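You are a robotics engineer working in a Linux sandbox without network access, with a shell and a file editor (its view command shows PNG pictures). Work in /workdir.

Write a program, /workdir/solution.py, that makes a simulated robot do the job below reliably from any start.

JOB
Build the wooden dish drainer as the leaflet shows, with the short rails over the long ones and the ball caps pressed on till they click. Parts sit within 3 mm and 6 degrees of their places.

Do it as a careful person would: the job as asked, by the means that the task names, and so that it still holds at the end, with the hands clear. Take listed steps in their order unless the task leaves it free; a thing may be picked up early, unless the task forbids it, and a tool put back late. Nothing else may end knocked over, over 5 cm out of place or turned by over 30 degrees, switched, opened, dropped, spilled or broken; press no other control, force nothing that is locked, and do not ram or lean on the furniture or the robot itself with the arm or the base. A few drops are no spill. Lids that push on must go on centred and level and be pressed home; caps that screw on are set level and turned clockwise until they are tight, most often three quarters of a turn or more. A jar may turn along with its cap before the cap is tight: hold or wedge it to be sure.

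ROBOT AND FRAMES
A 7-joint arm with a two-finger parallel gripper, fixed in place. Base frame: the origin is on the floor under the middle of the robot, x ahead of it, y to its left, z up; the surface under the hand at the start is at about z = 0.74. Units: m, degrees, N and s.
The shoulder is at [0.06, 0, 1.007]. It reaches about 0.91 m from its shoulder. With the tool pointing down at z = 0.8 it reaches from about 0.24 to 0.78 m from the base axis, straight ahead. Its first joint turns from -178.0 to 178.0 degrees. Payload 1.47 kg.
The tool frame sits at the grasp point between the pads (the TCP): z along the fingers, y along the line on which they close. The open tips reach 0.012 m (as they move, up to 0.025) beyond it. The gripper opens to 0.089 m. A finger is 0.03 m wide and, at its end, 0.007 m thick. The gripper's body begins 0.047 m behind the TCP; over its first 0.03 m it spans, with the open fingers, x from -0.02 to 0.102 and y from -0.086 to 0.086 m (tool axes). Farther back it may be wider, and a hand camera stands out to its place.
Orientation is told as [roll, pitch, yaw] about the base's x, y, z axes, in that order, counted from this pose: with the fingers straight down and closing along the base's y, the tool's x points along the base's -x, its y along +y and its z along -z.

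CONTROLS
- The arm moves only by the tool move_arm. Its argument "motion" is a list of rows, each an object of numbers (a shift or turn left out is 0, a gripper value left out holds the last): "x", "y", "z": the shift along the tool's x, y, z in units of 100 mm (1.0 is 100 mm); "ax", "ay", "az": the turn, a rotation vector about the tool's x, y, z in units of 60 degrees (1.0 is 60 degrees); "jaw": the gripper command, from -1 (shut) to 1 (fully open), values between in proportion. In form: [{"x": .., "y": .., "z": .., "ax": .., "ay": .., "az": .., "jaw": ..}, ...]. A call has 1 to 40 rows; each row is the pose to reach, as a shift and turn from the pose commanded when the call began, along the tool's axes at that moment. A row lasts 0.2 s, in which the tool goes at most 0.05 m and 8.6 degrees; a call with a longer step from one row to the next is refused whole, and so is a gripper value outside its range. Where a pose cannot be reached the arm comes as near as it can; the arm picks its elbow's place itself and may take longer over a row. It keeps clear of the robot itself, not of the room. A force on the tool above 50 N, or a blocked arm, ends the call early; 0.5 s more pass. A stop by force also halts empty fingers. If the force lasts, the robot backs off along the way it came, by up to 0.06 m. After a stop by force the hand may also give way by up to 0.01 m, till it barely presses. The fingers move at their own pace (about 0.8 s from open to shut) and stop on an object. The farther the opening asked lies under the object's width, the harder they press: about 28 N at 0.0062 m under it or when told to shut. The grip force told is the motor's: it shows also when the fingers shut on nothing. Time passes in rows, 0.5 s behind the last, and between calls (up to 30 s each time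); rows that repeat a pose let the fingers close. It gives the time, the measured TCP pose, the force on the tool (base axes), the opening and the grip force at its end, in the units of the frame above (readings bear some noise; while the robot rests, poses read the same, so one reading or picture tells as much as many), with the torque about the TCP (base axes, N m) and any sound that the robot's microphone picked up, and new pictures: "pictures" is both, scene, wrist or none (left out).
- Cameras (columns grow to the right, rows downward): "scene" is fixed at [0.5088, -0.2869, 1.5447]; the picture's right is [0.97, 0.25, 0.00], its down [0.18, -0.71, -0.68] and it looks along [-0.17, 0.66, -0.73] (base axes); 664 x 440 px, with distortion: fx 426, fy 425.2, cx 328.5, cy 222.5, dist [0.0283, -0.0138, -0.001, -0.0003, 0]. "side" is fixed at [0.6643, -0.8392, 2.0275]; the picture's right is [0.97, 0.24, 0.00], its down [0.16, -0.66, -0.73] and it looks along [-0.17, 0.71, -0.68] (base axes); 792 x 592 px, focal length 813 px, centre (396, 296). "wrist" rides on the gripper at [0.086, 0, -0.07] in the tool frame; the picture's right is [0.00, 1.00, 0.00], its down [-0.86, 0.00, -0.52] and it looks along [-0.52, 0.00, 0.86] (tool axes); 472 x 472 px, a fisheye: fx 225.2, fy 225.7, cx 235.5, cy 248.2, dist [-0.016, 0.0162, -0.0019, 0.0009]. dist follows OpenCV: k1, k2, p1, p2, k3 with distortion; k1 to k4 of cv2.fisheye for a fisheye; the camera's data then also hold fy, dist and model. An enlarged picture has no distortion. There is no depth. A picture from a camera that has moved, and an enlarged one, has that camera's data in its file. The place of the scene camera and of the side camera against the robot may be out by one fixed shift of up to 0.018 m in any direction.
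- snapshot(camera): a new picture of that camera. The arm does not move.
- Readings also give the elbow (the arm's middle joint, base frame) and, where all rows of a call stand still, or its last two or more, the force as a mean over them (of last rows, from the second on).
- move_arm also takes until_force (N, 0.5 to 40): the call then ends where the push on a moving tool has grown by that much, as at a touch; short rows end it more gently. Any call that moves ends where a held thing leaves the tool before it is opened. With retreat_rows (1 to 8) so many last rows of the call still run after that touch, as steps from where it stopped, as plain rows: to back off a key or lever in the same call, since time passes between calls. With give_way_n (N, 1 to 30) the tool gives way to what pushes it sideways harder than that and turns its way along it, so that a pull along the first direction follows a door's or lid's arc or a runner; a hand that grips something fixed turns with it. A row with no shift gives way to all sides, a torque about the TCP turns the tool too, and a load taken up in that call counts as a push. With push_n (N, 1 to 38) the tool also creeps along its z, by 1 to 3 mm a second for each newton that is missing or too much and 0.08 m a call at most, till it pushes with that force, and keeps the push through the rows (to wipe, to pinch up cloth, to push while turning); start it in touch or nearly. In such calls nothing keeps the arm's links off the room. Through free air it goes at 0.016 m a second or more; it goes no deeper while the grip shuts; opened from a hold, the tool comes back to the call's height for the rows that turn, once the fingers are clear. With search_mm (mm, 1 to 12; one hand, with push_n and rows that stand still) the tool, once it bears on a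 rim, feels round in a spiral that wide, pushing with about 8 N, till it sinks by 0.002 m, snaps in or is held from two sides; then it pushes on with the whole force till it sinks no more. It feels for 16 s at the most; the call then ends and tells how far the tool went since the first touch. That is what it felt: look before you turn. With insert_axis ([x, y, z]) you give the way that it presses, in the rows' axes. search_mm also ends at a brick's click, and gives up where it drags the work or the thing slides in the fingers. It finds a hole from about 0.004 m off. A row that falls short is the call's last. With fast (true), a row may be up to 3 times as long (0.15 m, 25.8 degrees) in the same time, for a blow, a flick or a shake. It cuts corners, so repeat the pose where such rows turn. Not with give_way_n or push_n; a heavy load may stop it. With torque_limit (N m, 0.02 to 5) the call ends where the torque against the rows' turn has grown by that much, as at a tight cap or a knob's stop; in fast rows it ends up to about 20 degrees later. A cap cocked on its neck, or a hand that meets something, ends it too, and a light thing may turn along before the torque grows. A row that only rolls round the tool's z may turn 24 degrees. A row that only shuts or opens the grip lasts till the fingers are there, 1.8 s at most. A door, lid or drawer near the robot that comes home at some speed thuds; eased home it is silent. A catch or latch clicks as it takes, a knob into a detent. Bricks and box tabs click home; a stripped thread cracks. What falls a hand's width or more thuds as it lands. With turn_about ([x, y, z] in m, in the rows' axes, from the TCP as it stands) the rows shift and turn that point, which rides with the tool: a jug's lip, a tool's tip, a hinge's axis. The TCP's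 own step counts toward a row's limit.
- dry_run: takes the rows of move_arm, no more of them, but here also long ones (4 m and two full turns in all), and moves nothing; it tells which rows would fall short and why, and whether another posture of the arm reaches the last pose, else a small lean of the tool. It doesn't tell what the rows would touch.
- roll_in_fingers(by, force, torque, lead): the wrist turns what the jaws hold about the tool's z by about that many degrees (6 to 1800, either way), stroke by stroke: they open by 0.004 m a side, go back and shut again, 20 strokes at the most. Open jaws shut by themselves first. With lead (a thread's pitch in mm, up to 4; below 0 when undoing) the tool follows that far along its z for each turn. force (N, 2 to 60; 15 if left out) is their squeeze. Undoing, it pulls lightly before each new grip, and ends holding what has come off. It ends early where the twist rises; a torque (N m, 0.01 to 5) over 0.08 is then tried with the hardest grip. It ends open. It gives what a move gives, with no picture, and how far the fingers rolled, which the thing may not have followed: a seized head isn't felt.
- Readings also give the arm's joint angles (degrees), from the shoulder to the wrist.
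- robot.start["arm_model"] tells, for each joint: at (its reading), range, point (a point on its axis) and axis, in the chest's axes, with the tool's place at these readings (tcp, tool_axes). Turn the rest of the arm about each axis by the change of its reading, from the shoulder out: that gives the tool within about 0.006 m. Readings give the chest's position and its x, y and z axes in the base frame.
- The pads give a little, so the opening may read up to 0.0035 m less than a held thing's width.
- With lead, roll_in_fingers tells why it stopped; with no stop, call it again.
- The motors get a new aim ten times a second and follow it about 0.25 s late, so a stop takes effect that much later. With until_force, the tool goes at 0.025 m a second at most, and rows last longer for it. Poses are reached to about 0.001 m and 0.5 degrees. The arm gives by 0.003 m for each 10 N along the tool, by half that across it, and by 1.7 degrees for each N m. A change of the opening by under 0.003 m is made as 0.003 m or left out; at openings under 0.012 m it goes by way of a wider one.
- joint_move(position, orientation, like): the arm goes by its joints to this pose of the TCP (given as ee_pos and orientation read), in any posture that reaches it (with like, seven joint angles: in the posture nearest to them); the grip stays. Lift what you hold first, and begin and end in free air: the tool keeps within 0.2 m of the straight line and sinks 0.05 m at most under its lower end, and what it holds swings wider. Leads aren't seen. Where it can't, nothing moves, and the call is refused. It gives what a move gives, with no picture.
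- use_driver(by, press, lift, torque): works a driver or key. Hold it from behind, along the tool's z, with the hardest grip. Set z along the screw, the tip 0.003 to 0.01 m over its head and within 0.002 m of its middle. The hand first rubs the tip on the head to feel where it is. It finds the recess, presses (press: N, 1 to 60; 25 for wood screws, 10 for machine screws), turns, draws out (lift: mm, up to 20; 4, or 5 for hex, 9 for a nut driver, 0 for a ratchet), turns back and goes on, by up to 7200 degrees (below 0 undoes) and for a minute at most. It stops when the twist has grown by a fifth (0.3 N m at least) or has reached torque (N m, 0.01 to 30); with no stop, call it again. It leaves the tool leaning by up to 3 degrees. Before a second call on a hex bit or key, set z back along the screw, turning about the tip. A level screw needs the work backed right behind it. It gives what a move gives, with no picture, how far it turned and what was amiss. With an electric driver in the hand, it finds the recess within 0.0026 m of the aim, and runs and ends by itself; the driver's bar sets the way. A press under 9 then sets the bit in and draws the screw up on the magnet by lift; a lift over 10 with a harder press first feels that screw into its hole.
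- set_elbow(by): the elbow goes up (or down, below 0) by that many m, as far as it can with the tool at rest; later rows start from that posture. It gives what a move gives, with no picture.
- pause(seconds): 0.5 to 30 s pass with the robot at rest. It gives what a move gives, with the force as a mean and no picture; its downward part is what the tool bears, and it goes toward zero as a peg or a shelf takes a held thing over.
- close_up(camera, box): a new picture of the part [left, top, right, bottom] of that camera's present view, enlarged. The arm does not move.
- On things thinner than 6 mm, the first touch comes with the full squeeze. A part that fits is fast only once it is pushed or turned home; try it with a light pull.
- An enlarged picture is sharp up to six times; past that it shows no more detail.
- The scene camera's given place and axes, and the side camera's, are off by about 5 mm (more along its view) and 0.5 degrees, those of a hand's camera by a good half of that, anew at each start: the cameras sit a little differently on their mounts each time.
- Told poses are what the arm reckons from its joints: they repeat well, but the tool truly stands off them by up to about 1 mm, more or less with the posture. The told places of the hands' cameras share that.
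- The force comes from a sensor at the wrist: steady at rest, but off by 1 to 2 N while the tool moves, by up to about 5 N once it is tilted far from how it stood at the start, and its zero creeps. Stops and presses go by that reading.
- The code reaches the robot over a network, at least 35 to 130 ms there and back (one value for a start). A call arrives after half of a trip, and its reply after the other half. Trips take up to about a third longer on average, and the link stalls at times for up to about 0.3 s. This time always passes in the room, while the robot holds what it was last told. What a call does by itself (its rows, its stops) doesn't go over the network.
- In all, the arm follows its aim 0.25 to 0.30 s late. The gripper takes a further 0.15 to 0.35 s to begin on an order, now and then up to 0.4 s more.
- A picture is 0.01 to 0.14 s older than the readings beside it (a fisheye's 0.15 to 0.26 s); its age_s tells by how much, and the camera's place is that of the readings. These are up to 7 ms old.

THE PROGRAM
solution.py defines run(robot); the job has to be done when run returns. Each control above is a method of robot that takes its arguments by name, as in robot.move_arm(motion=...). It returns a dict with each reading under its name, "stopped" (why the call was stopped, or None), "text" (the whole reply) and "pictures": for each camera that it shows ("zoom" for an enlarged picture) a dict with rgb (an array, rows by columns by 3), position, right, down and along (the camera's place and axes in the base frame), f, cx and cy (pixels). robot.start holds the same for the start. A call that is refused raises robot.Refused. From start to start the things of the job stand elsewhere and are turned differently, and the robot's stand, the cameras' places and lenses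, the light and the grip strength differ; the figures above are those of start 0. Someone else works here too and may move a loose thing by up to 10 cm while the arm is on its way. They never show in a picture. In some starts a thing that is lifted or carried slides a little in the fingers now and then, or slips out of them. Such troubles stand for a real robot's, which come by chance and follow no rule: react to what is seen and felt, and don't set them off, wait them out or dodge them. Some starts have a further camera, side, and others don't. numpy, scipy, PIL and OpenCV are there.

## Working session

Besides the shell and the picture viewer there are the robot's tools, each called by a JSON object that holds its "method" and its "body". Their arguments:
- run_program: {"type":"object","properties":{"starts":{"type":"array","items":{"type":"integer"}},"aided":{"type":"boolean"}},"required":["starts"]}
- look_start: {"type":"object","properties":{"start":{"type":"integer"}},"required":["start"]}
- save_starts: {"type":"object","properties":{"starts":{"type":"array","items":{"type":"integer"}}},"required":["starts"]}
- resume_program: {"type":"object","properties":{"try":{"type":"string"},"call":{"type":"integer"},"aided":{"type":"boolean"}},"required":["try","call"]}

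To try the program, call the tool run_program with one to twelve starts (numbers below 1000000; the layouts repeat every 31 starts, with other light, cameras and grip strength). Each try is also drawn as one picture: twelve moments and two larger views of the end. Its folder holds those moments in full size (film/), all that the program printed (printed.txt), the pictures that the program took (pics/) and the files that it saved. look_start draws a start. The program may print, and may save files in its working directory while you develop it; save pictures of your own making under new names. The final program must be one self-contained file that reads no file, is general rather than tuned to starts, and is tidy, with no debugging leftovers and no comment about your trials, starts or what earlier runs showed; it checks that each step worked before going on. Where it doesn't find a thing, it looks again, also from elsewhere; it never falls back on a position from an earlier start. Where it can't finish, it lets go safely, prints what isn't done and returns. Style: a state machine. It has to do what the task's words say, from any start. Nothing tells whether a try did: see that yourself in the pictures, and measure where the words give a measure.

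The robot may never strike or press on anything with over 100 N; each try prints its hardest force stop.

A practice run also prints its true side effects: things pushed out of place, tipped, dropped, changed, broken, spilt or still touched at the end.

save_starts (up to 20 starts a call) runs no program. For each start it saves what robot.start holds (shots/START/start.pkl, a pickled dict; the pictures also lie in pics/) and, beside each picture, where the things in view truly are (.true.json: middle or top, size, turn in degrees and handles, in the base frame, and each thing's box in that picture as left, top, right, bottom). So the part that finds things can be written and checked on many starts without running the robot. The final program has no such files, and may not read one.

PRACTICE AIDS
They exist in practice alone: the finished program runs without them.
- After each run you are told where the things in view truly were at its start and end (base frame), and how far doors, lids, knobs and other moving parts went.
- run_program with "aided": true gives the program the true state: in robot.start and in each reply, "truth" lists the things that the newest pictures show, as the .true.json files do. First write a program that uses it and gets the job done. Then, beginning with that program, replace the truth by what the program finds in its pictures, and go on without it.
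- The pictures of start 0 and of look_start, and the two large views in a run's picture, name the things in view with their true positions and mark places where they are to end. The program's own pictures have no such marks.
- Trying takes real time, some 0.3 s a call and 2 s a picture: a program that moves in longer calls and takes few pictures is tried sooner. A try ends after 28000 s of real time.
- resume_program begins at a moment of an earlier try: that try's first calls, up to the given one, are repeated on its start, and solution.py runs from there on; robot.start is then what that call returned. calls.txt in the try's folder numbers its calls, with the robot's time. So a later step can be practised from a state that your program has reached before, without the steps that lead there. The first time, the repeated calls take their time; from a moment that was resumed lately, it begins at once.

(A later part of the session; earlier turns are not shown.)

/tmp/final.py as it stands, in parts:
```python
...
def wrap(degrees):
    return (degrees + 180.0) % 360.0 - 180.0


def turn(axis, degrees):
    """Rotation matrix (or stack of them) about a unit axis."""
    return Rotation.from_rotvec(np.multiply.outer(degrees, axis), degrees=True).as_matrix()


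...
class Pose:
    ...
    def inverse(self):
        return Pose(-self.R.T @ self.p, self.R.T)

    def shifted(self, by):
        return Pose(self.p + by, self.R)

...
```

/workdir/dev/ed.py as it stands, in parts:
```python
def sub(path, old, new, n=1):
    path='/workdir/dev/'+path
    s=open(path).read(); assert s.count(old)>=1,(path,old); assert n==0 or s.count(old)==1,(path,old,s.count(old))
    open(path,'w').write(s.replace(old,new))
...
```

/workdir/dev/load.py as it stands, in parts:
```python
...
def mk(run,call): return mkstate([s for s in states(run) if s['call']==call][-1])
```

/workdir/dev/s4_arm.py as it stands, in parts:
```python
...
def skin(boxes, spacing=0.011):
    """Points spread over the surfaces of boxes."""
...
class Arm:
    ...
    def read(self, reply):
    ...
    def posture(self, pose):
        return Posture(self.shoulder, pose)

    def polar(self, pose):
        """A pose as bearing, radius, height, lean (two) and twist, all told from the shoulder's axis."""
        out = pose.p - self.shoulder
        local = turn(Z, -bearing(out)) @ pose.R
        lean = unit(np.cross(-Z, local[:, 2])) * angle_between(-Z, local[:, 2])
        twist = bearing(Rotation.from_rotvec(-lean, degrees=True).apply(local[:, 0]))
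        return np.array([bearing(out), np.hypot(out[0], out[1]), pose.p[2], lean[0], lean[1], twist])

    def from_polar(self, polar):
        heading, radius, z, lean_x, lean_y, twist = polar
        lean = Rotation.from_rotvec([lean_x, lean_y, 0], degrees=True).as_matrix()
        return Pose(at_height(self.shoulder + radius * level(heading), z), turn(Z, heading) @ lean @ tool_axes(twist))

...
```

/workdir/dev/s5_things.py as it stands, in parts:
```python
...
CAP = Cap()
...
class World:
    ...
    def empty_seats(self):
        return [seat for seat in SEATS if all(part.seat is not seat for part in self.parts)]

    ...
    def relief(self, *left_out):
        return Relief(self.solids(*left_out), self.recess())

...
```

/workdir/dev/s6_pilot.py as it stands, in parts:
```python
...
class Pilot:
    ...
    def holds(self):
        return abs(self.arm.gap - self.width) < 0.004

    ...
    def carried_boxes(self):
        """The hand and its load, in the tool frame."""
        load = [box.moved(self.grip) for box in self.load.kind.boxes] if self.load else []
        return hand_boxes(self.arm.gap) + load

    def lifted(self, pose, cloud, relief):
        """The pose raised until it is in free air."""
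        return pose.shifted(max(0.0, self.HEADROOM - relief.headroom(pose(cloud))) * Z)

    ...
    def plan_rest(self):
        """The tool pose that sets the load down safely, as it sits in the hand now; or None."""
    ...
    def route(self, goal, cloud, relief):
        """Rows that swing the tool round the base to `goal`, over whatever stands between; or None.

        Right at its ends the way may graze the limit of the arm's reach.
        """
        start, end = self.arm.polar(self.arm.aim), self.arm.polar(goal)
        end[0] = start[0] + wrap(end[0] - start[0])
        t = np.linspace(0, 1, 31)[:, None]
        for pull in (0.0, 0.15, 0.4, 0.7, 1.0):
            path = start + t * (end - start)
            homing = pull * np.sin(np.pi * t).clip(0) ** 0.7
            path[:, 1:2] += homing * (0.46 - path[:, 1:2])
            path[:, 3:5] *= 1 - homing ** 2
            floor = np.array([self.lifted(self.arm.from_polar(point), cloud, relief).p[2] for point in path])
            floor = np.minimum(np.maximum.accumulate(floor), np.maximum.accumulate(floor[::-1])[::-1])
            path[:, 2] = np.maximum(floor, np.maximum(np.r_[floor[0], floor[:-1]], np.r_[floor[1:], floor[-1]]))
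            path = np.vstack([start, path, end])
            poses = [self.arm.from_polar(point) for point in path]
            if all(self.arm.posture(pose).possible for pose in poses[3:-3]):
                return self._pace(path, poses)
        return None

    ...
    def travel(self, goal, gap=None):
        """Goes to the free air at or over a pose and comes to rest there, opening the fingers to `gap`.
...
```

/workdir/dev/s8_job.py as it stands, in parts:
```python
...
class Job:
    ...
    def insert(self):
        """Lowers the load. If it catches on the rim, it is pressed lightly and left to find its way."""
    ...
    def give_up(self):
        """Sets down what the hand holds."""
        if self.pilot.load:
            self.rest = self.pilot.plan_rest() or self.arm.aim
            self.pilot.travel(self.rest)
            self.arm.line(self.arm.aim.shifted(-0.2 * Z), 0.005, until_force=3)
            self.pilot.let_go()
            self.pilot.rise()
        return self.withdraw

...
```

```bash
cd /workdir && cat dev/s5_things.py
```

```text
# ---------------------------------------------------------------- the kit (metres)

TABLE = 0.74
BOARD_TOP, TRAY_TOP = TABLE + 0.024, TABLE + 0.012
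HOLE_DEPTH, TENON, PEG_BLOCK, POST_BLOCK = 0.018, 0.016, 0.015, 0.018
HERE = Pose()

PEG_HOLES = [(x, y) for y in (0.04, -0.04) for x in (-0.088, -0.044, 0.0)]
CORNER_HOLES = [(x, y) for y in (0.102, -0.102) for x in (-0.132, 0.132)]
RECESS, RECESS_RADIUS = (0.072, 0.0), 0.0303
TRAY_PEGS = [(x, y) for y in (-0.018, 0.042) for x in (-0.07, 0.0, 0.07)]
TRAY_POSTS = [(x, 0.122) for x in (-0.087, -0.029, 0.029, 0.087)]
TRAY_POT = (0.0, -0.1, 0.0)

BOARD_EDGES = np.vstack([rectangle_edges(0.3, 0.24, 0, BRIGHT, 0.01), arc_edges((*RECESS, 0), RECESS_RADIUS, DARK, 32)]
                        + [arc_edges((x, y, 0), 0.0072, DARK, 16) for x, y in PEG_HOLES + CORNER_HOLES])
RECESS_EDGES = arc_edges(HOLE_DEPTH * Z, RECESS_RADIUS, DARK, 96)
TRAY_EDGES = rectangle_edges(0.236, 0.324, 0, DARK, 0.01, corner=0.016)
LEAFLET_TOP = np.array([0, 0.15, 0.26])
LEAFLET_EDGES = np.vstack([line_edges(-0.21 * X, 0.21 * X, -Y, BRIGHT, 0.012)]
                          + [edge_rows(np.outer(np.repeat([0.1, 0.3, 0.5, 0.7], 3), LEAFLET_TOP) + 0.21 * s * X,
                                       unit(LEAFLET_TOP), s * X, BRIGHT) for s in (1, -1)])


def round_boxes(radius, low, high):
    """Boxes that together fill an upright cylinder."""
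    if radius < 0.008:
        return [Box(HERE, (-radius, -radius, low), (radius, radius, high))]
    return [Box(Pose.flat(0, 0, 0, yaw), (-radius, -0.41 * radius, low), (radius, 0.41 * radius, high))
            for yaw in (0, 45, 90, 135)]


def overshoot_marks(axis, across, half_length, radius):
    """Marks just past both ends of a long thing, where its outline must not run on."""
    return np.array([[*(end * (half_length + beyond) * axis + side * radius * across), *axis, -0.025]
                     for end in (1, -1) for side in (1, -1) for beyond in (0.011, 0.023)])


class Grasp:
    """The tool's pose in a part's frame: the point `contact` lies `depth` from the tips and `aside` along the pads."""

    def __init__(self, width, contact, lean, depth, aside=0.0, cost=0.0, cant=0.0):
        self.tool = Pose(contact, tool_axes(0, lean) @ turn(X, cant)) @ Pose((-aside, 0, depth - tip_reach(width)))
        self.width, self.cost = width, cost


class Kind:
    """What all parts of one sort share.

    `grasps` serve to seat a part and `shifts` to set it down elsewhere; `spins` leave its shape unchanged;
    `spine` holds distances from its middle along its `axis`, and its radii there.
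    The tool is canted by `rest_cant` degrees when it sets such a part down.
    """

    is_round = True
    is_green = is_reversible = False
    rest_cant = 0

    def stances(self):
        """The kinds that such a part can look like when it lies loose, the usual one first."""
        return [self]

    def usable(self, grasps):
        """Those grasps in which the part touches the fingers alone, and only where it is held."""
        body = skin(self.boxes)
        return [grasp for grasp in grasps
                if all(box.distance(grasp.tool.inverse()(body)).min() > (-0.001 if i < 4 else 0.003)
                       for i, box in enumerate(hand_boxes(grasp.width)))]

    def sag(self, axes):
        """How far each station of the spine reaches below the part's middle."""
        along, radii = self.spine
        return radii * np.sqrt(np.clip(1 - axes[..., 2:] ** 2, 0, 1)) - along * axes[..., 2:]

    def resting_height(self, relief, middles, axes):
        """The lowest that the middle can lie, for many placements."""
        stations = middles[:, None] + self.spine[0][:, None] * axes[:, None]
        return np.max(relief.ground(stations) + self.sag(axes), 1)


class Turned(Kind):
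    """A turned part; its frame is at its foot, with z along it. `sections` (radius, from z, to z) enclose it."""

    axis = Z

    def __init__(self, name, profile, sections, mark_count):
        self.name, self.edges, self.height, self.length = name, profile.edges, profile.height, profile.height
        self.width = 2 * profile.radius
        self.opening = min(self.width + 0.018, FULL_GAP)
        self.middle = self.height / 2 * Z
        self.boxes = [box for section in sections for box in round_boxes(*np.array(section) / 1000)]
        self.spins = [Pose(R=turn(Z, angle)) for angle in range(0, 360, 15)]
        stations = np.vstack([np.linspace(a, b, 2 + int(abs(b[1] - a[1]) / 0.015))[1:]
                              for a, b in zip(profile.corners, profile.corners[1:])])
        self.spine = stations[:, 1] - self.height / 2, stations[:, 0]
        sketches = [profile.edges(self.middle + 0.22 * turn(Y, angle) @ Z) for angle in range(2, 180, 4)]
        usual = np.mean([len(edges) for edges in sketches])
        self.marks = np.array([np.column_stack([edges[np.linspace(0, len(edges) - 1, mark_count).astype(int), :6],
                                                np.full(mark_count, len(edges) / usual / mark_count)])
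                               for edges in sketches])
        self.marks[..., :3] -= self.middle

    def pose_at(self, middle, axis):
        return Pose(middle, axes_along(axis)) @ Pose(-self.middle)

    def outline(self, middles, axes, eye):
        """Points, tangents and weights of the edges that show from `eye`, for many placements."""
        side = unit(np.cross(axes, eye - middles))
        frames = np.stack([np.cross(side, axes), side, axes], 1)
        marks = self.marks[np.minimum(angle_between(axes, eye - middles) // 4, 44).astype(int)]
        return middles[:, None] + marks[..., :3] @ frames, marks[..., 3:6] @ frames, marks[..., 6]


class Rod(Turned):
    """A long turned part that is held `hold` above its foot."""

    def __init__(self, name, profile, sections, hold, leans, is_reversible=False, is_green=False):
        super().__init__(name, profile, sections, 26)
        self.is_green, self.is_reversible = is_green, is_reversible
        if is_reversible:
            self.spins += [Pose(self.height * Z, turn(X, 180)) @ spin for spin in self.spins]
        beyond = overshoot_marks(Z, Y, self.height / 2, sections[0][0] / 1000)
        self.marks = np.concatenate([self.marks, np.broadcast_to(beyond, (len(self.marks), *beyond.shape))], 1)
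        self.grasps = [Grasp(self.width, hold * Z, lean, 0.014, cost=abs(lean) / 30) for lean in leans]
        _, low, high = np.array(max(sections)) / 1000
        holds = [(self.width, z, abs(hold - z) * 80) for z in hold + 0.016 * np.arange(-5, 2)
                 if low - 0.002 < z < high + 0.002]
        if len(sections) > 1:
            holds += [(sections[-1][0] / 500, self.height - inset, 30) for inset in (0.004, 0.01)]
        self.shifts = self.usable(Grasp(width, z * Z, lean, depth, aside, cost + abs(aside) * 200)
                                  for width, z, cost in holds for lean, depth, aside in self.slants(profile.radius))

    @staticmethod
    def slants(radius):
        """(lean, depth, aside) that keep the fingers' corners off the ground when the rod lies flat."""
        found = [(lean, 0.012, 0.0) for lean in (0, 20, 40, -20)]
        for lean in (-90, -75, -55, -45, -35, -30, 55, 65, 70, 75, 80, 90):
            tip = np.radians(90 - abs(lean))
            for room in (min(radius - 0.0017, 0.02), 0.004):
                depth = min(0.014, max(0.003, room / 2), room) if tip else min(room, 0.014)
                overhang = np.clip((room - depth * np.cos(tip)) / (np.sin(tip) + 1e-9), 0, 0.016) if tip else 0.016
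                found.append((lean, depth, np.sign(lean) * (0.016 - overhang)))
        return found

    @staticmethod
    def likely_axes(rng, count):
        """Directions in which a dropped rod tends to lie."""
        draw = rng.random(count)
        rise = np.select([draw < 0.1, draw < 0.55, draw < 0.85], [89.9, 0, rng.normal(0, 12, count)],
                         rng.uniform(-80, 80, count))
        return unit(level(rng.uniform(0, 360, count)) + np.tan(np.radians(rise))[:, None] * Z)

    @staticmethod
    def unrest(tilt):
        """The cost of setting a rod down at a tilt, for the sake of what remains to do."""
        return 0.0 if tilt < 1 else 70.0 if abs(tilt - 90) < 1 else np.inf


class Cap(Turned):
    """A ball with a flat and a hole. Its `scoops` take it from above in a tight place, however it is turned."""

    is_green = True

    def __init__(self):
        dome = [(13 * np.cos(a), 12.3 + 13 * np.sin(a)) for a in np.radians(range(0, 91, 15))]
        profile = Profile([(0, 12), (4.7, 12), (4.7, 0), (9, 0), (12.2, 5)] + dome, (2, 3, 5))
        super().__init__("ball cap", profile, [(13, 0, 25.3)], 64)
        self.grasps = [Grasp(self.width, self.middle, lean, depth, aside - lean * 0.00012,
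                             abs(lean) / 25 + abs(aside) * 200 + (0.008 - depth) * 500)
                       for lean in (0, 10, 20, 30, 40, -10) for depth in (0.008, 0.005) for aside in (0, 0.007, -0.007)]
        self.shifts = [Grasp(self.width, self.middle, lean, 0.005, aside, (aside * 200 + 0.4) ** 2)
                       for lean in range(-180, 180, 5) for aside in (-0.011, -0.007, -0.003, 0.002, 0.007, 0.011)]
        self.scoops = [Grasp(self.width, self.middle, lean, 0.003, aside, 20 + abs(aside) * 400, cant)
                       for lean in range(-30, 41, 10) for aside in np.linspace(-0.012, 0.012, 7)
                       for cant in (0, 12, -12, 24, -24)]
        self.presses = [Grasp(self.width, self.middle, lean, -self.width / 2) for lean in (0, 10, 20, 30)]

    @staticmethod
    def likely_axes(rng, count):
        return unit(np.where(rng.random((count, 1)) < 0.05, Z + 0.001 * X, rng.normal(size=(count, 3))))

    @staticmethod
    def unrest(tilt):
        """Up to a small tilt a cap drops onto its flat; above that it has to be turned again."""
        return tilt / 4 if tilt < 16 else 20 + tilt / 2


class Bar(Kind):
    """A bar with a hole near each end; its frame is under its middle, with x along it."""

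    axis = X
    spins = [HERE, Pose(R=turn(Z, 180))]
    is_round, is_reversible = False, True
    opening = 0.042

    def __init__(self, name, length, width, height):
        self.name, self.length, self.width, self.height = name, length, width, height
        self.middle = height / 2 * Z
        self.boxes = [Box(HERE, (-length / 2, -width / 2, 0), (length / 2, width / 2, height))]
        self.spine = np.linspace(-0.5, 0.5, 31) * length, height / 2
        self.holes = [s * (length / 2 - 0.014) for s in (1, -1)]
        sketch = place_edges(self.sketch(0.03, 4), Pose(-self.middle))[:, :6]
        self.marks = np.vstack([np.column_stack([sketch, np.full(len(sketch), 1 / len(sketch))]),
                                overshoot_marks(X, Y, length / 2, width / 2)])
        self.fine_edges = self.sketch(0.005, 24)

    def sketch(self, spacing, count):
        """The edges that show from above and from the side of its y, with `count` samples round each hole."""
        raise NotImplementedError

    def edges(self, eye):
        return self.fine_edges if eye[1] > 0 else place_edges(self.fine_edges, self.spins[1])

    def pose_at(self, middle, axis):
        return Pose(middle, axes_along(axis) @ turn(Y, -90)) @ Pose(-self.middle)

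    def outline(self, middles, axes, eye):
        side = unit(np.cross(Z, axes))
        facing = np.sign(np.sum(side * (eye - middles), 1, keepdims=True))
        frames = np.stack([axes, facing * side, np.cross(axes, side)], 1)
        return middles[:, None] + self.marks[:, :3] @ frames, self.marks[:, 3:6] @ frames, self.marks[:, 6]

    @staticmethod
    def likely_axes(rng, count):
        slope = rng.normal(0, 0.2, (count, 1)) * (rng.random((count, 1)) < 0.6)
        return unit(level(rng.uniform(0, 360, count)) + slope * Z)

    @staticmethod
    def unrest(tilt):
        return 0.0 if tilt < 1 else np.inf


class Rail(Bar):
    """A rail that lies flat."""

    def __init__(self, name, length):
        super().__init__(name, length, 0.024, 0.010)
        self.grasps = [Grasp(self.width, (x, 0, 0.005), lean, depth, -0.0002 * lean,
                             abs(x - 0.03) * 20 + abs(lean) / 30 + (0.008 - depth) * 600)
                       for x in (-0.04, 0.0, 0.03, 0.045) for lean in (0, 10, 20, 30, -10) for depth in (0.008, 0.003)]
        self.shifts = [Grasp(self.width, (x, 0, 0.005), lean, 0.003, -0.0003 * lean, abs(x) * 40 + abs(lean) / 30)
                       for x in np.linspace(-0.4, 0.4, 9) * length for lean in (0, 15, 30, -15)]
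        self.on_edge = RailOnEdge(self)

    def stances(self):
        return [self, self.on_edge]

    def sketch(self, spacing, count):
        return np.vstack([rectangle_edges(self.length, self.width, self.height, BRIGHT, spacing)]
                         + [arc_edges((x, 0, self.height), 0.005, DARK, count) for x in self.holes])


class RailOnEdge(Bar):
    """A rail that has landed on its narrow side. It is set down elsewhere, canted so far that it falls flat."""

    grasps, rest_cant = (), 26

    def __init__(self, flat):
        super().__init__(flat.name, flat.length, flat.height, flat.width)
        self.shifts = [Grasp(self.width, (x, 0, self.height), lean, 0.007, 0.0, abs(x) * 40 + abs(lean) / 30)
                       for x in np.linspace(-0.3, 0.3, 7) * self.length for lean in (0, 15, 30, -15)]
        self.stances = flat.stances

    def sketch(self, spacing, count):
        face = Pose((0, self.width / 2, self.height / 2), turn(X, -90))
        return np.vstack([rectangle_edges(self.length, self.width, self.height, BRIGHT, spacing),
                          line_edges(*face([(s * self.length / 2, self.height / 2, 0) for s in (1, -1)]),
                                     -Z, EITHER, spacing)]
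                         + [place_edges(arc_edges(x * X, 0.005, DARK, count // 2), face) for x in self.holes])


PEG = Rod("peg", Profile([(0, 0), (4.5, 0), (6, 1.5), (6, 108.5), (4.5, 110), (0, 110)], (4,)),
          [(6, 0, 110)], 0.094, (0, 10, 20, 30, -10), is_reversible=True)
POST = Rod("post", Profile([(0, 0), (4.5, 0), (6, 1.5), (6, 16), (10, 16), (10, 62), (4.5, 62), (4.5, 91.5), (3, 93),
                            (0, 93)], (5, 8)),
           [(6, 0, 16), (10, 16, 62), (4.5, 62, 93)], 0.047, (0, 10, 20, 30, 40, -10))
POT = Rod("cutlery pot", Profile([(0, 0), (29.5, 0), (29.5, 110), (27, 110), (27, 3), (0, 3)], (2, 3)),
          [(29.5, 0, 110)], 0.096, (0, 10, -10), is_green=True)
CAP = Cap()
LONG_RAIL, SHORT_RAIL = Rail("long rail", 0.292), Rail("short rail", 0.232)

TRAY_RODS = [(PEG, Pose((x, y, 0))) for x, y in TRAY_PEGS] + [(POST, Pose((x, y, 0.002))) for x, y in TRAY_POSTS]
TRAY_RAILS = [(kind, Pose.flat(x, 0, 0.01, 90))
              for kind, x in zip((LONG_RAIL, SHORT_RAIL) * 2, (-0.084, -0.028, 0.028, 0.084))]


class Seat:
    """A part's place in the board's frame.

    The part first meets its hole or pin `entry` above that place, and may catch on an edge for `lead_in` from there.
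    """

    def __init__(self, kind, pose, entry, lead_in=0.006):
        self.kind, self.pose, self.entry, self.lead_in = kind, pose, entry, lead_in


SEATS = ([Seat(PEG, Pose((x, y, -HOLE_DEPTH)), HOLE_DEPTH) for x, y in PEG_HOLES]
         + [Seat(POST, Pose((x, y, -TENON)), TENON) for x, y in CORNER_HOLES]
         + [Seat(LONG_RAIL, Pose((0, y, 0.046)), 0.031) for y in (0.102, -0.102)]
         + [Seat(SHORT_RAIL, Pose.flat(x, 0, 0.056, 90), 0.021) for x in (-0.132, 0.132)]
         + [Seat(CAP, Pose((x, y, 0.066)), 0.011) for x, y in CORNER_HOLES]
         + [Seat(POT, Pose((*RECESS, -HOLE_DEPTH)), HOLE_DEPTH, 0.01)])


class Base:
    """The board or a tray. Its frame is on its top face; `spots` are places on it where a part can be set down."""

    def __init__(self, name, top, extents, spots):
        self.name, self.top, self.spots = name, top, np.array(spots)
        self.shape = [Box(HERE, low, high) for low, high in extents]
        self.pose = None

    def boxes(self):
        return [box.moved(self.pose) for box in self.shape] if self.pose else []


KNOWN, ROUGH, LOST = "known", "roughly known", "lost"


class Part:
    """One piece of the kit: where it is believed to be, how well that is known, and its seat once it is in."""

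    def __init__(self, kind, pose, base=None, status=KNOWN):
        self.kind, self.pose, self.base, self.status = kind, pose, base, status
        self.seat = None
        self.is_pressed = False

    @property
    def middle(self):
        return self.pose(self.kind.middle)

    @property
    def tilt(self):
        return angle_between(self.pose.R[:, 2], Z)

    def ends(self):
        """Groups of points on it that are worth a close view."""
        if self.kind.is_round:
            return [self.pose([(0, 0, 0), self.kind.height * Z])]
        return [self.pose([(x, 0, 0), (0.7 * x, 0, 0)]) for x in self.kind.holes]

    def boxes(self):
        if self.status == LOST:
            return [Box(Pose(at_height(self.middle, TABLE)), (-0.1, -0.1, 0), (0.1, 0.1, 0.03 + self.kind.height))]
        return [box.moved(self.pose) for box in self.kind.boxes]


class World:
    """What is known about the things on the table."""

    def __init__(self):
        plate = ((-0.118, -0.162, -0.012), (0.118, 0.162, 0))
        self.board = Base("board", BOARD_TOP, [((-0.15, -0.12, -0.024), (0.15, 0.12, 0))],
                          [(x, y, 0) for x in (-0.066, 0.03, 0.085) for y in (-0.07, 0.07)])
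        self.peg_tray = Base("peg tray", TRAY_TOP, [plate, ((-0.088, -0.036, 0), (0.088, 0.060, PEG_BLOCK)),
                                                    ((-0.105, 0.105, 0), (0.105, 0.139, POST_BLOCK))],
                             [(x, -0.085, 0) for x in (-0.07, 0, 0.07)]
                             + [(x, 0.012, PEG_BLOCK) for x in (-0.035, 0.035)])
        self.rail_tray = Base("rail tray", TRAY_TOP,
                              [plate] + [((-0.107, y - 0.005, 0), (0.107, y + 0.005, 0.01)) for y in (0.07, -0.07)],
                              [(x, y, 0) for x in (-0.07, 0, 0.07) for y in (-0.115, 0, 0.115)])
        self.bases = [self.board, self.peg_tray, self.rail_tray]
        self.leaflet = None
        self.parts = []

    def stock(self):
        """Lists the parts that come on the trays."""
        for base, kit in ((self.peg_tray, TRAY_RODS), (self.rail_tray, TRAY_RAILS)):
            self.parts += [Part(kind, base.pose @ pose, base) for kind, pose in kit]

    def empty_seats(self):
        return [seat for seat in SEATS if all(part.seat is not seat for part in self.parts)]

    def seat_under(self, part):
        """The empty seat in which a part is found to sit, or None."""
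        kind = part.kind
        for seat in self.empty_seats():
            pose = self.board.pose @ seat.pose
            swing = angle_between(pose.R @ kind.axis, part.pose.R @ kind.axis)
            if (seat.kind is kind and np.linalg.norm(pose(kind.middle) - part.middle) < 0.0025
                    and min(swing, 180 - swing if kind.is_reversible else swing) < 5):
                return seat
        return None

    def edges(self, base):
        """The level edges by which a base, with what it still carries, is recognised."""
        if base is self.board:
            return np.vstack([BOARD_EDGES] + [place_edges(part.kind.fine_edges, part.seat.pose)
                                              for part in self.parts if part.seat and not part.kind.is_round])
        kit = TRAY_RODS if base is self.peg_tray else TRAY_RAILS
        rows = [TRAY_EDGES]
        for kind, pose in kit:
            there = not self.parts or any(part.base is base and part.pose.gap_to(base.pose @ pose)[0] < 0.01
                                          for part in self.parts)
            if there and kind.is_round:
                radius, z = (0.006, 0.110) if kind is PEG else (0.010, 0.062)
                rows.append(arc_edges(pose(z * Z), radius, BRIGHT, 10))
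            elif there:
                rows.append(place_edges(kind.fine_edges[::2], pose))
            elif kind.is_round:
                rows.append(arc_edges(at_height(pose.p, PEG_BLOCK if kind is PEG else POST_BLOCK), 0.0072, DARK, 10))
        return np.vstack(rows)

    def low_solids(self):
        return [box for base in self.bases for box in base.boxes()]

    def leaflet_solids(self):
        return [Box(self.leaflet, (-0.215, 0.15 * t - 0.004, 0), (0.215, 0.17, 0.26 * t + 0.026))
                for t in np.arange(0, 1, 0.1) if self.leaflet]

    def solids(self, *left_out):
        parts = [box for part in self.parts if part not in left_out for box in part.boxes()]
        return self.low_solids() + self.leaflet_solids() + parts

    def decoys(self, *left_out):
        """The known things that show green."""
        parts = [part for part in self.parts if part.kind.is_green and part not in left_out]
        return self.leaflet_solids() + [box for part in parts for box in part.boxes()]

    def recess(self):
        """The middle of the floor of the pot's recess."""
        return self.board.pose((*RECESS, -HOLE_DEPTH)) if self.board.pose else None

    def floor(self):
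        """The relief of the bare table, board and trays."""
        return Relief(self.low_solids(), self.recess())

    def relief(self, *left_out):
        return Relief(self.solids(*left_out), self.recess())

    def clearance(self, points, *left_out):
        """How far points are from the table and the things on it, also under overhangs."""
        board, *others = self.solids(*left_out)
        local = points - self.recess()
        hollow = np.minimum(RECESS_RADIUS - np.linalg.norm(local[..., :2], axis=-1), local[..., 2])
        centre = points.reshape(-1, 3).mean(0)
        near = np.linalg.norm(points - centre, axis=-1).max() + 0.03
        return np.min([points[..., 2] - TABLE, np.maximum(board.distance(points), hollow)]
                      + [box.distance(points) for box in others if box.distance(centre) < near], 0)

    def outlying(self, point):
        """How far a point is from the board and the trays, where the table is sure to be."""
        return min(box.distance(point) for box in self.low_solids())

    def sockets(self, kind, centre, radius):
        """The poses, within `radius` of `centre`, in which a part would sit in a hole or on pins."""
        poses = [self.board.pose @ seat.pose for seat in self.empty_seats() if seat.kind is kind]
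        if kind in (PEG, POST):
            depth = HOLE_DEPTH if kind is PEG else TENON
            poses = ([Pose(at_height(cup, max(cup[2] - depth, TRAY_TOP))) for cup in self.cups()]
                     + [Pose(self.board.pose((x, y, -depth))) for x, y in PEG_HOLES + CORNER_HOLES])
            poses = [pose for pose in poses if all(np.linalg.norm(part.pose.p - pose.p) > 0.005 or part.status != KNOWN
                                                   for part in self.parts)]
        return [pose for pose in poses if np.linalg.norm((pose(kind.middle) - centre)[:2]) < radius]

    def cups(self):
        """The mouths of the holes in the peg tray's blocks; they cradle a ball."""
        return self.peg_tray.pose([(*xy, PEG_BLOCK) for xy in TRAY_PEGS] + [(*xy, POST_BLOCK) for xy in TRAY_POSTS])

    def move(self, base, pose):
        """Takes a new pose for a base; what it carries goes along."""
        for part in self.parts:
            if part.base is base:
                part.pose = pose @ base.pose.inverse() @ part.pose
        base.pose = pose


class Relief:
    """A height map of the obstacles, widened by several margins. All approaches are from straight above."""

    CELL, CELLS = 0.002, 1100
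    MARGINS = (0.0, 0.002, 0.006, 0.012, 0.024)

    def __init__(self, boxes, recess):
        top = np.full((self.CELLS, self.CELLS), TABLE, np.float32)
        for corners in sorted((piece.wires(2) for box in boxes for piece in self._pieces(box)),
                              key=lambda corners: corners[:, 2].max()):
            cv2.fillConvexPoly(top, cv2.convexHull(self.cells(corners)), float(corners[:, 2].max()))
        if recess is not None:
            ticks = (np.arange(self.CELLS) - self.CELLS / 2) * self.CELL
            inside = np.hypot(ticks - recess[0], ticks[:, None] - recess[1]) < RECESS_RADIUS + 0.001
            top[inside & (top < BOARD_TOP + 0.001)] = recess[2]
        sizes = [2 * round(margin / self.CELL) + 1 for margin in self.MARGINS]
        self.maps = [cv2.dilate(top, cv2.getStructuringElement(cv2.MORPH_ELLIPSE, (n, n))) for n in sizes]

    @staticmethod
    def _pieces(box):
        """A sloping box cut into short lengths, so that its low end does not count as high."""
        longest = np.eye(3)[np.argmax(box.half)]
        count = 8 if 0.05 < abs(box.pose.R[2] @ longest) < 0.95 else 1
        half = box.half * (1 - longest + longest / count)
        return [Box(box.pose @ Pose((2 * k + 1 - count) * half * longest), -half, half) for k in range(count)]

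    def cells(self, points):
        return np.clip(np.round(points[..., :2] / self.CELL + self.CELLS / 2), 0, self.CELLS - 1).astype(np.int32)

    def ground(self, points, grade=0):
        cells = self.cells(points)
        return self.maps[grade][cells[..., 1], cells[..., 0]]

    def headroom(self, points, grade=-1):
        return np.min(points[:, 2] - self.ground(points, grade))

    def grade(self, points):
        """How many of the margins the points keep."""
        return sum(self.headroom(points, grade) > 0.0008 for grade in range(len(self.MARGINS)))
```

```bash
cd /workdir && cat dev/load.py dev/dbg.py dev/e9.py; tail -5 runs/040_start45/states.txt | cut -c1-200; grep -n "no free way" runs/040_start45/debug.txt | head -2; L=$(grep -n "no free way" runs/040_start45/debug.txt | head -1 | cut -d: -f1); sed -n "$((L-25)),$((L+8))p" runs/040_start45/debug.txt | cut -c1-220
```

```text
# offline: exec this; gives mk(run, call) -> (pilot, world)
import os,sys,types
os.chdir('/tmp')
exec(''.join(open(f'/workdir/dev/{n}').read() for n in sorted(os.listdir('/workdir/dev')) if n[0]=='s' and n[1].isdigit() and n.endswith('.py')))
def dbg(*a): pass
class FakeArm(Arm):
    def __init__(s): s.shoulder=np.array([.06,0,1.007]); s.gap=0.04
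def mkstate(st):
    w=World(); K={s.kind.name:s.kind for s in SEATS}; w.leaflet=Pose(*st['leaflet'])
    for b,p in zip(w.bases,st['bases']): b.pose=Pose(*p)
    for n,p,b,status,s in st['parts']:
        q=Part(K[n],Pose(*p),w.bases[b] if b>=0 else None,status); q.seat=SEATS[s] if s>=0 else None; w.parts.append(q)
    return Pilot(FakeArm(),w),w
def states(run): return [eval(l) for l in open(f'/workdir/runs/{run}/states.txt')]
def mk(run,call): return mkstate([s for s in states(run) if s['call']==call][-1])


# ---- development only
import pickle, time, traceback, os
LOG=[]; TRUTH=[[]]; ALLT=[]
_F=open('debug.txt','w')
def dbg(*a):
    print(*[np.array2string(x,precision=4 if np.abs(x).max(initial=0)<1.3 and len(x)==3 else 2,suppress_small=True,max_line_width=300) if isinstance(x,np.ndarray) else (round(float(x),4) if isinstance(x,(float,np.floating)) else x) for x in a],file=_F,flush=True)
_N=[0]; _DUMP=open('fits.pkl','wb')
def dbg_truth(name,p):
    ts=[t for t in TRUTH[0] if name.split()[-1] in t['name']]
    if not ts: return ''
    t=min(ts,key=lambda t:np.linalg.norm(np.array(t['centre'])-p))
    return f"TRUE-est {np.round((np.array(t['centre'])-p)*1000,1)} tilt {t['tilt']} yaw {t['yaw']}"
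def dbg_fit(tag,part,views,fit):
    dbg(tag,part.kind.name,fit.pose.p,fit.change,fit.support,fit.share)
    ims=[]
    for v in views[-4:]:
        im=np.ascontiguousarray(v.rgb[...,::-1].astype(np.uint8))
        if im.shape[:2]!=(472,472): continue
        e=place_edges(part.kind.edges(fit.pose.inverse()(v.eye)),fit.pose); hid=v.hidden(e[:,:3])
        for u,h in zip(v.project(e[:,:3]),hid):
            if np.all(np.abs(u)<2000): cv2.circle(im,(int(u[0]*16),int(u[1]*16)),14,(255,0,0) if h else (0,0,255),-1,cv2.LINE_AA,4)
        ims.append(im)
    _N[0]+=1; dbg('   pic',_N[0],'tilt',round(float(angle_between(fit.pose.R[:,2],Z)),1),dbg_truth(part.kind.name,fit.pose(part.kind.middle)))
    if ims:
        im=np.hstack(ims); cv2.putText(im,str(_N[0]),(4,20),0,.7,(0,255,255),2); cv2.imwrite(f'f{_N[0]:03d}.jpg',im)
    B=lambda bs:[(b.pose.p,b.pose.R,b.half) for b in bs]
    pickle.dump(dict(n=_N[0],kind=part.kind.name,prior=(part.pose.p,part.pose.R),fit=(fit.pose.p,fit.pose.R),truth=TRUTH[0],tool=_TOOL[0],
        views=[dict(pic=PICS.get(id(v.dist) if 0 else v.told.p.tobytes()+v.centre.tobytes()),pose=(v.pose.p,v.pose.R),screens=B(v.screens)) for v in views]),_DUMP); _DUMP.flush()
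PICS={}; _CALL=[0]; _TOOL=[None]
_run=run
class _Spy:
    def __init__(s,r): s._r=r; s.start=r.start; s.Refused=r.Refused
    def __getattr__(s,name):
        f=getattr(s._r,name)
        def g(**k):
            r=f(**k); _CALL[0]+=1
            if r.get('truth'): TRUTH[0]=r['truth']; ALLT.append(r['truth'])
            if 'ee_pos' in r: _TOOL[0]=(r['ee_pos'],r['orientation'])
            for c,p in (r.get('pictures') or {}).items():
                PICS[np.array(p['position'],float).tobytes()+np.array([p['cx'],p['cy']]).tobytes()]=f'{_CALL[0]:03d}_{c}'
            t=r.get('text','')
            snd=r.get('heard')
            if snd or (r.get('stopped') and 'as was asked' not in r['stopped']): dbg('   !! call',_CALL[0],name,r.get('stopped'),snd)
            return r
        return g
def run(robot):
    robot.start.setdefault('arm_model',{'point':[0,[.06,0,0]]})
    try: _run(_Spy(robot))
    except Exception as e:
        dbg('CRASH',traceback.format_exc()); print('crash',repr(e)[:100])
    dbg('cpu',time.process_time(),'calls',_CALL[0])
_choose=Job.choose
def _dump_choose(self):
    w=self.world; P=lambda p:(p.p.tolist(),p.R.tolist())
    st=dict(call=_CALL[0],fix=self.eyes.fix.tolist(),leaflet=P(w.leaflet),bases=[P(b.pose) for b in w.bases],
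        parts=[(p.kind.name,P(p.pose),w.bases.index(p.base) if p.base else -1,p.status,SEATS.index(p.seat) if p.seat else -1) for p in w.parts])
    open('states.txt','a').write(repr(st)+'\n'); dbg('   state at call',_CALL[0],'seated',sum(p.seat is not None for p in w.parts))
    return _choose(self)
_dump_choose.__name__='choose'; Job.choose=_dump_choose
def restore(self,st):
    w=self.world; K={s.kind.name:s.kind for s in SEATS}; self.eyes.fix=np.array(st['fix']); w.leaflet=Pose(*st['leaflet'])
    for b,p in zip(w.bases,st['bases']): b.pose=Pose(*p)
    w.board.pose=Pose.flat(*w.board.pose.p[:2],BOARD_TOP,w.board.pose.yaw)
    w.parts=[]
    for n,p,b,status,s in st['parts']:
        q=Part(K[n],Pose(*p),w.bases[b] if b>=0 else None,status); q.seat=SEATS[s] if s>=0 else None; w.parts.append(q)
        if q.seat: q.pose=w.board.pose@q.seat.pose
        if status==LOST: self.seat,self.part=w.empty_seats and None,q; self.lose(q.pose)
    if self.part: self.seat=w.empty_seats()[0]
def dbg_end():
    if not ALLT: return
    last=max(ALLT[-3:],key=len)
    w=_JOB[0].world
    rods=[np.array(t['centre']) for t in last if t['name'] in ('plate peg','corner post')]
    B=w.board.pose
    seats=[s for s in SEATS if s.kind in (PEG,POST)]
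    def res(v):
        P=B.nudged(np.array([v[0],v[1],0,0,0,v[2]])); out=[]
        for r in rods:
            d=[(r-P(s.pose.p))[:2]*1000 for s in seats]; out+=list(min(d,key=np.linalg.norm))
        return out
    v=least_squares(res,[0,0,0],loss='soft_l1').x; P=B.nudged(np.array([v[0],v[1],0,0,0,v[2]]))
    out=[]
    for t in last:
        n=t['name']
        if 'tray' in n or 'board' in n or 'leaflet' in n: continue
        c=P.inverse()(np.array(t['centre']))
        d=min(((c-s.pose(s.kind.middle))*1000 for s in SEATS),key=np.linalg.norm)
        out.append((round(float(np.linalg.norm(d)),1),n,d.round(1).tolist(),t['tilt']))
    out.sort(reverse=True)
    dbg('TRUEEND',len(out),out[:3],[o for o in out if 'pot' in o[1]])
_JOB=[None]; _report=Job.report
def report(self):
    _JOB[0]=self
    try: dbg_end()
    except Exception: dbg(traceback.format_exc())
    return _report(self)
Job.report=report

# ---- development only: drops injected in mid-carry
import random
_RATE={'peg':.3,'post':.35,'long rail':.4,'short rail':.4,'ball cap':.5,'cutlery pot':.5}
if os.environ.get('RATE'): _RATE=eval(os.environ['RATE'])
_carry=Job.carry
def _drop_carry(self):
    if not hasattr(self,'_rnd'):
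        self._rnd=random.Random(int(self.robot.start['pictures']['wrist']['rgb'].sum())); self._done=[]
    if self.seat in self._done: return _carry(self)
    self._done.append(self.seat)
    if self._rnd.random()>_RATE[self.part.kind.name]: return _carry(self)
    arm=self.arm; run=arm.run
    def bad(poses,**k):
        arm.run=run
        n=self._rnd.randrange(2,max(3,len(poses)-2)); back=arm.aim.inverse(); rows=[]
        if n>34:
            st=run(poses[:n-30]); poses=poses[n-30:]; n=30; back=arm.aim.inverse()
        for i,pose in enumerate(poses[:n+2]):
            step=back@pose; v=np.r_[step.p*10,Rotation.from_matrix(step.R).as_rotvec(degrees=True)/60]
            rows.append(dict(zip(("x","y","z","ax","ay","az"),v.tolist()),jaw=arm.jaw if i<n-2 else float(2*(self.part.kind.width+.007)/FULL_GAP-1)))
        arm.read(self.robot.move_arm(motion=rows)); arm.aim=arm.pose if arm.reply['stopped'] else poses[len(rows)-1]
        arm.wait(.5); arm.grip(0)
        dbg('INJECT',self.part.kind.name,SEATS.index(self.seat),n,len(poses),'call',_CALL[0])
        return 'injected drop'
    arm.run=bad
    try: return _carry(self)
    finally: arm.run=run
_drop_carry.__name__='carry'; Job.carry=_drop_carry
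{'call': 647, 'fix': [0.10390616294187388, 1.4418918790309994, 4.541359378804269, -0.20396203223688505, 0.2800275895546882, 0.18298235349645572], 'leaflet': ([0.4874373023249442, -0.4331792688000455, 
{'call': 658, 'fix': [0.10390616294187388, 1.4418918790309994, 4.541359378804269, -0.20396203223688505, 0.2800275895546882, 0.18298235349645572], 'leaflet': ([0.4874373023249442, -0.4331792688000455, 
{'call': 673, 'fix': [0.10390616294187388, 1.4418918790309994, 4.541359378804269, -0.20396203223688505, 0.2800275895546882, 0.18298235349645572], 'leaflet': ([0.4874373023249442, -0.4331792688000455, 
{'call': 692, 'fix': [0.10390616294187388, 1.4418918790309994, 4.541359378804269, -0.20396203223688505, 0.2800275895546882, 0.18298235349645572], 'leaflet': ([0.4874373023249442, -0.4331792688000455, 
{'call': 713, 'fix': [0.10390616294187388, 1.4418918790309994, 4.541359378804269, -0.20396203223688505, 0.2800275895546882, 0.18298235349645572], 'leaflet': ([0.4874373023249442, -0.4331792688000455, 
627:SETBACK Setback('no free way') 
630:SETBACK Setback('no free way') 
approach ball cap [ 0.3378 -0.232   0.7842] [-0.26 -0.03  0.    0.    0.    0.78] 117 0.65
   pic 58 tilt 131.6 
== pick ball cap 1377.8 [-71.  -17.8  24.3 144.9  23.5  53.1 157.8]
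down None [-0.1944 -0.1065  0.4002] [ 0.4 -0.1 -0.5]
shut 0.026 [ 0.39 -0.15 -0.61]
== set_down ball cap 1389.5 [-72.4 -19.   25.2 143.9  23.8  55.3 157. ]
rest stopped in row 9: th [-0.04 -0.6  -2.32] [ 0.4 -0.3 -0.5]
== study ball cap 1403.3 [-89.3  29.6  13.2  97.1  -4.4  83.9   5.7]
ball [ 0.1531 -0.4307  0.78  ] 0.7993
ball [ 0.1531 -0.4307  0.78  ] 0.8
ball [ 0.1531 -0.4247  0.78  ] 0.7036
board [0.9195 1.0476 0.    ] -0.4441 191 0.4331
measure Cap [(1.07, np.float64(0.65)), (0.99, np.float64(0.65)), (0.95, np.float64(0.65)), (0.84, np.float64(0.65))]
study ball cap [ 0.1531 -0.438   0.7815] [ 0.05 -0.1   0.13  0.39 -0.79  0.  ] 382 0.6519
   pic 59 tilt 109.3 
== choose ball cap 1419.9 [ -91.8   -7.8   12.9  147.9  -13.6   34.3 -111.7]
   state at call 713 seated 14
== approach ball cap 1419.9 [ -91.8   -7.8   12.9  147.9  -13.6   34.3 -111.7]
shift 41.0299 [-77.72   0.43   0.8   -2.18 -14.12 171.24] 0.044
approach ball cap [ 0.1528 -0.4383  0.7815] [-0.34 -0.25  0.    0.    0.    0.11] 84 0.5915
   pic 60 tilt 109.3 
== pick ball cap 1433.0 [ -84.5   -1.8    7.1  147.7   -6.3   20.3 -165.3]
down None [0.3482 0.0199 0.4362] [ 0.5 -0.1 -0.5]
shut 0.0255 [ 0.7  -0.16 -0.22]
== set_down ball cap 1440.2 [ -84.3    0.3    6.6  148.    -6.9   17.8 -165. ]
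SETBACK Setback('no free way') 
== recover ball cap 1440.2 [ -84.3    0.3    6.6  148.    -6.9   17.8 -165. ]
== set_down ball cap 1443.2 [ -84.3    0.3    6.6  148.    -6.9   17.8 -165. ]
SETBACK Setback('no free way') 
== recover ball cap 1443.2 [ -84.3    0.3    6.6  148.    -6.9   17.8 -165. ]
== set_down ball cap 1446.1 [ -84.3    0.3    6.6  148.    -6.9   17.8 -165. ]
SETBACK Setback('no free way') 
== recover ball cap 1446.1 [ -84.3    0.3    6.6  148.    -6.9   17.8 -165. ]
== set_down ball cap 1449.0 [ -84.3    0.3    6.6  148.    -6.9   17.8 -165. ]
```

```bash
cd /workdir && cat > /tmp/a.py <<'E'
exec(open('/workdir/dev/load.py').read())
p,w=mk('040_start45',713)
part=[q for q in w.parts if q.kind is CAP and not q.seat and q.tilt>50][0]
seat=w.empty_seats()[0]
plan=p.plan(part,w.board.pose@seat.pose)
print(plan.cost,p.arm.polar(plan.hold),p.arm.polar(plan.rest))
a=p.arm
for n,q in (('hold',plan.hold),('rest',plan.rest)):
    P=a.posture(q); print(n,P.span,P.bend,P.swivel,P.roll)
    P=a.posture(q.shifted(.1*Z)); print(n,P.span,P.bend,P.swivel,P.roll)
s=a.polar(plan.hold.shifted(.1*Z)); e=a.polar(plan.rest.shifted(.1*Z))
for t in np.linspace(0,1,11):
    P=a.posture(a.from_polar(s+t*(e-s))); print(round(t,1),np.round([P.span,P.bend,P.swivel,P.roll],2),P.possible)
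E
python3 /tmp/a.py
```

```text
41.01977397544967 [-77.70863377   0.43309745   0.79706383  -2.17986969 -14.11759956
 171.2223996 ] [-84.44413894   0.64041004   0.79102639  79.62418237  -7.74529422
  84.44413894]
hold 0.3003156918164524 11.794462256408565 10.381308846079126 -161.91800363655392
hold 0.31932310174006856 31.144319861407226 4.494106614893451 -167.01085382705355
rest 0.6187383997951946 95.81369905815481 71.64013356219759 -132.68641697035764
rest 0.6033817291181939 97.55543457485702 72.08974323194315 -127.81599756863528
0.0 [   0.32   31.14    4.49 -167.01] True
0.1 [   0.34   32.83   11.82 -173.58] False
0.2 [   0.37   37.42   25.35 -177.54] False
0.3 [   0.4    43.87   35.48 -178.2 ] False
0.4 [   0.43   51.32   42.97 -176.01] False
0.5 [   0.46   59.19   48.75 -171.63] False
0.6 [   0.49   67.19   53.54 -165.55] True
0.7 [   0.52   75.13   57.88 -158.09] True
0.8 [   0.55   82.91   62.17 -149.37] True
0.9 [   0.58   90.43   66.78 -139.36] True
1.0 [   0.6    97.56   72.09 -127.82] True
```

```bash
cd /workdir && cat > /tmp/e.py <<'E'
import sys; sys.path.insert(0,'dev')
from ed import *
sub('dev/s4_arm.py','''        """A pose as bearing, radius, height, lean (two) and twist, all told from the shoulder's axis."""
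        out = pose.p - self.shoulder
''','''        """A pose as bearing, radius, height, lean (two) and twist, all told from the shoulder's axis.

        The twist is counted the way round that the last joint has to turn.
        """
        out, roll = pose.p - self.shoulder, self.posture(pose).roll
''')
sub('dev/s4_arm.py','''pose.p[2], lean[0], lean[1], twist])''','''pose.p[2], lean[0], lean[1], wrap(twist + roll) - roll])''')
sub('dev/s6_pilot.py','''path[:, 3:5] *= 1 - homing ** 2''','''path[:, 3:] *= 1 - homing ** 2''')
sub('dev/s8_job.py','''        """Sets down what the hand holds."""
        if self.pilot.load:
            self.rest = self.pilot.plan_rest() or self.arm.aim
            self.pilot.travel(self.rest)
''','''        """Sets down what the hand holds: on a free spot if there is a way to one, or else straight below."""
        if self.pilot.load:
            with suppress(Setback):
                self.pilot.travel(self.pilot.plan_rest() or self.arm.aim)
''')
E
cat dev/ed.py; python3 /tmp/e.py
cat >> /tmp/a.py <<'E'
p.load=part; p.grip=plan.hold.inverse()@part.pose; a.gap=.0255
cloud=skin(p.carried_boxes()); rel=w.relief(part)
a.aim=p.lifted(plan.hold.shifted(.03*Z),cloud,rel)
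r=p.route(p.lifted(plan.rest,cloud,rel),cloud,rel)
print(r and len(r))
for q in r[::3]:
    P=a.posture(q); print(np.round(a.polar(q),2),np.round([P.span,P.bend,P.swivel,P.roll],2))
E
python3 /tmp/a.py | tail -22
```

```text
def sub(path, old, new, n=1):
    path='/workdir/dev/'+path
    s=open(path).read(); assert s.count(old)>=1,(path,old); assert n==0 or s.count(old)==1,(path,old,s.count(old))
    open(path,'w').write(s.replace(old,new))
def between(path,a,b,new):
    path='/workdir/dev/'+path
    s=open(path).read(); i=s.index(a); j=s.index(b,i+1) if b else len(s); open(path,'w').write(s[:i]+new+s[j:])
41.01977397544967 [-77.70863377   0.43309745   0.79706383  -2.17986969 -14.11759956
 171.2223996 ] [-84.44413894   0.64041004   0.79102639  79.62418237  -7.74529422
  84.44413894]
hold 0.3003156918164524 11.794462256408565 10.381308846079126 -161.91800363655392
hold 0.31932310174006856 31.144319861407226 4.494106614893451 -167.01085382705355
rest 0.6187383997951946 95.81369905815481 71.64013356219759 -132.68641697035764
rest 0.6033817291181939 97.55543457485702 72.08974323194315 -127.81599756863528
0.0 [   0.32   31.14    4.49 -167.01] True
0.1 [   0.34   32.83   11.82 -173.58] False
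0.2 [   0.37   37.42   25.35 -177.54] False
0.3 [   0.4    43.87   35.48 -178.2 ] False
0.4 [   0.43   51.32   42.97 -176.01] False
0.5 [   0.46   59.19   48.75 -171.63] False
0.6 [   0.49   67.19   53.54 -165.55] True
0.7 [   0.52   75.13   57.88 -158.09] True
0.8 [   0.55   82.91   62.17 -149.37] True
0.9 [   0.58   90.43   66.78 -139.36] True
1.0 [   0.6    97.56   72.09 -127.82] True
NoneTraceback (most recent call last):
  File "/tmp/e.py", line 3, in <module>
    sub('dev/s4_arm.py','''        """A pose as bearing, radius, height, lean (two) and twist, all told from the shoulder's axis."""
    ~~~^^^^^^^^^^^^^^^^^^^^^^^^^^^^^^^^^^^^^^^^^^^^^^^^^^^^^^^^^^^^^^^^^^^^^^^^^^^^^^^^^^^^^^^^^^^^^^^^^^^^^^^^^^^^^^^^^^^^^^^^^^^^^
            out = pose.p - self.shoulder
            ^^^^^^^^^^^^^^^^^^^^^^^^^^^^
    ...<4 lines>...
            out, roll = pose.p - self.shoulder, self.posture(pose).roll
            ^^^^^^^^^^^^^^^^^^^^^^^^^^^^^^^^^^^^^^^^^^^^^^^^^^^^^^^^^^^
    ''')
    ^^^^
  File "/workdir/dev/ed.py", line 3, in sub
    s=open(path).read(); assert s.count(old)>=1,(path,old); assert n==0 or s.count(old)==1,(path,old,s.count(old))
      ~~~~^^^^^^
FileNotFoundError: [Errno 2] No such file or directory: '/workdir/dev/dev/s4_arm.py'
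Traceback (most recent call last):
  File "/tmp/a.py", line 19, in <module>
    for q in r[::3]:
             ~^^^^^
TypeError: 'NoneType' object is not subscriptable
```

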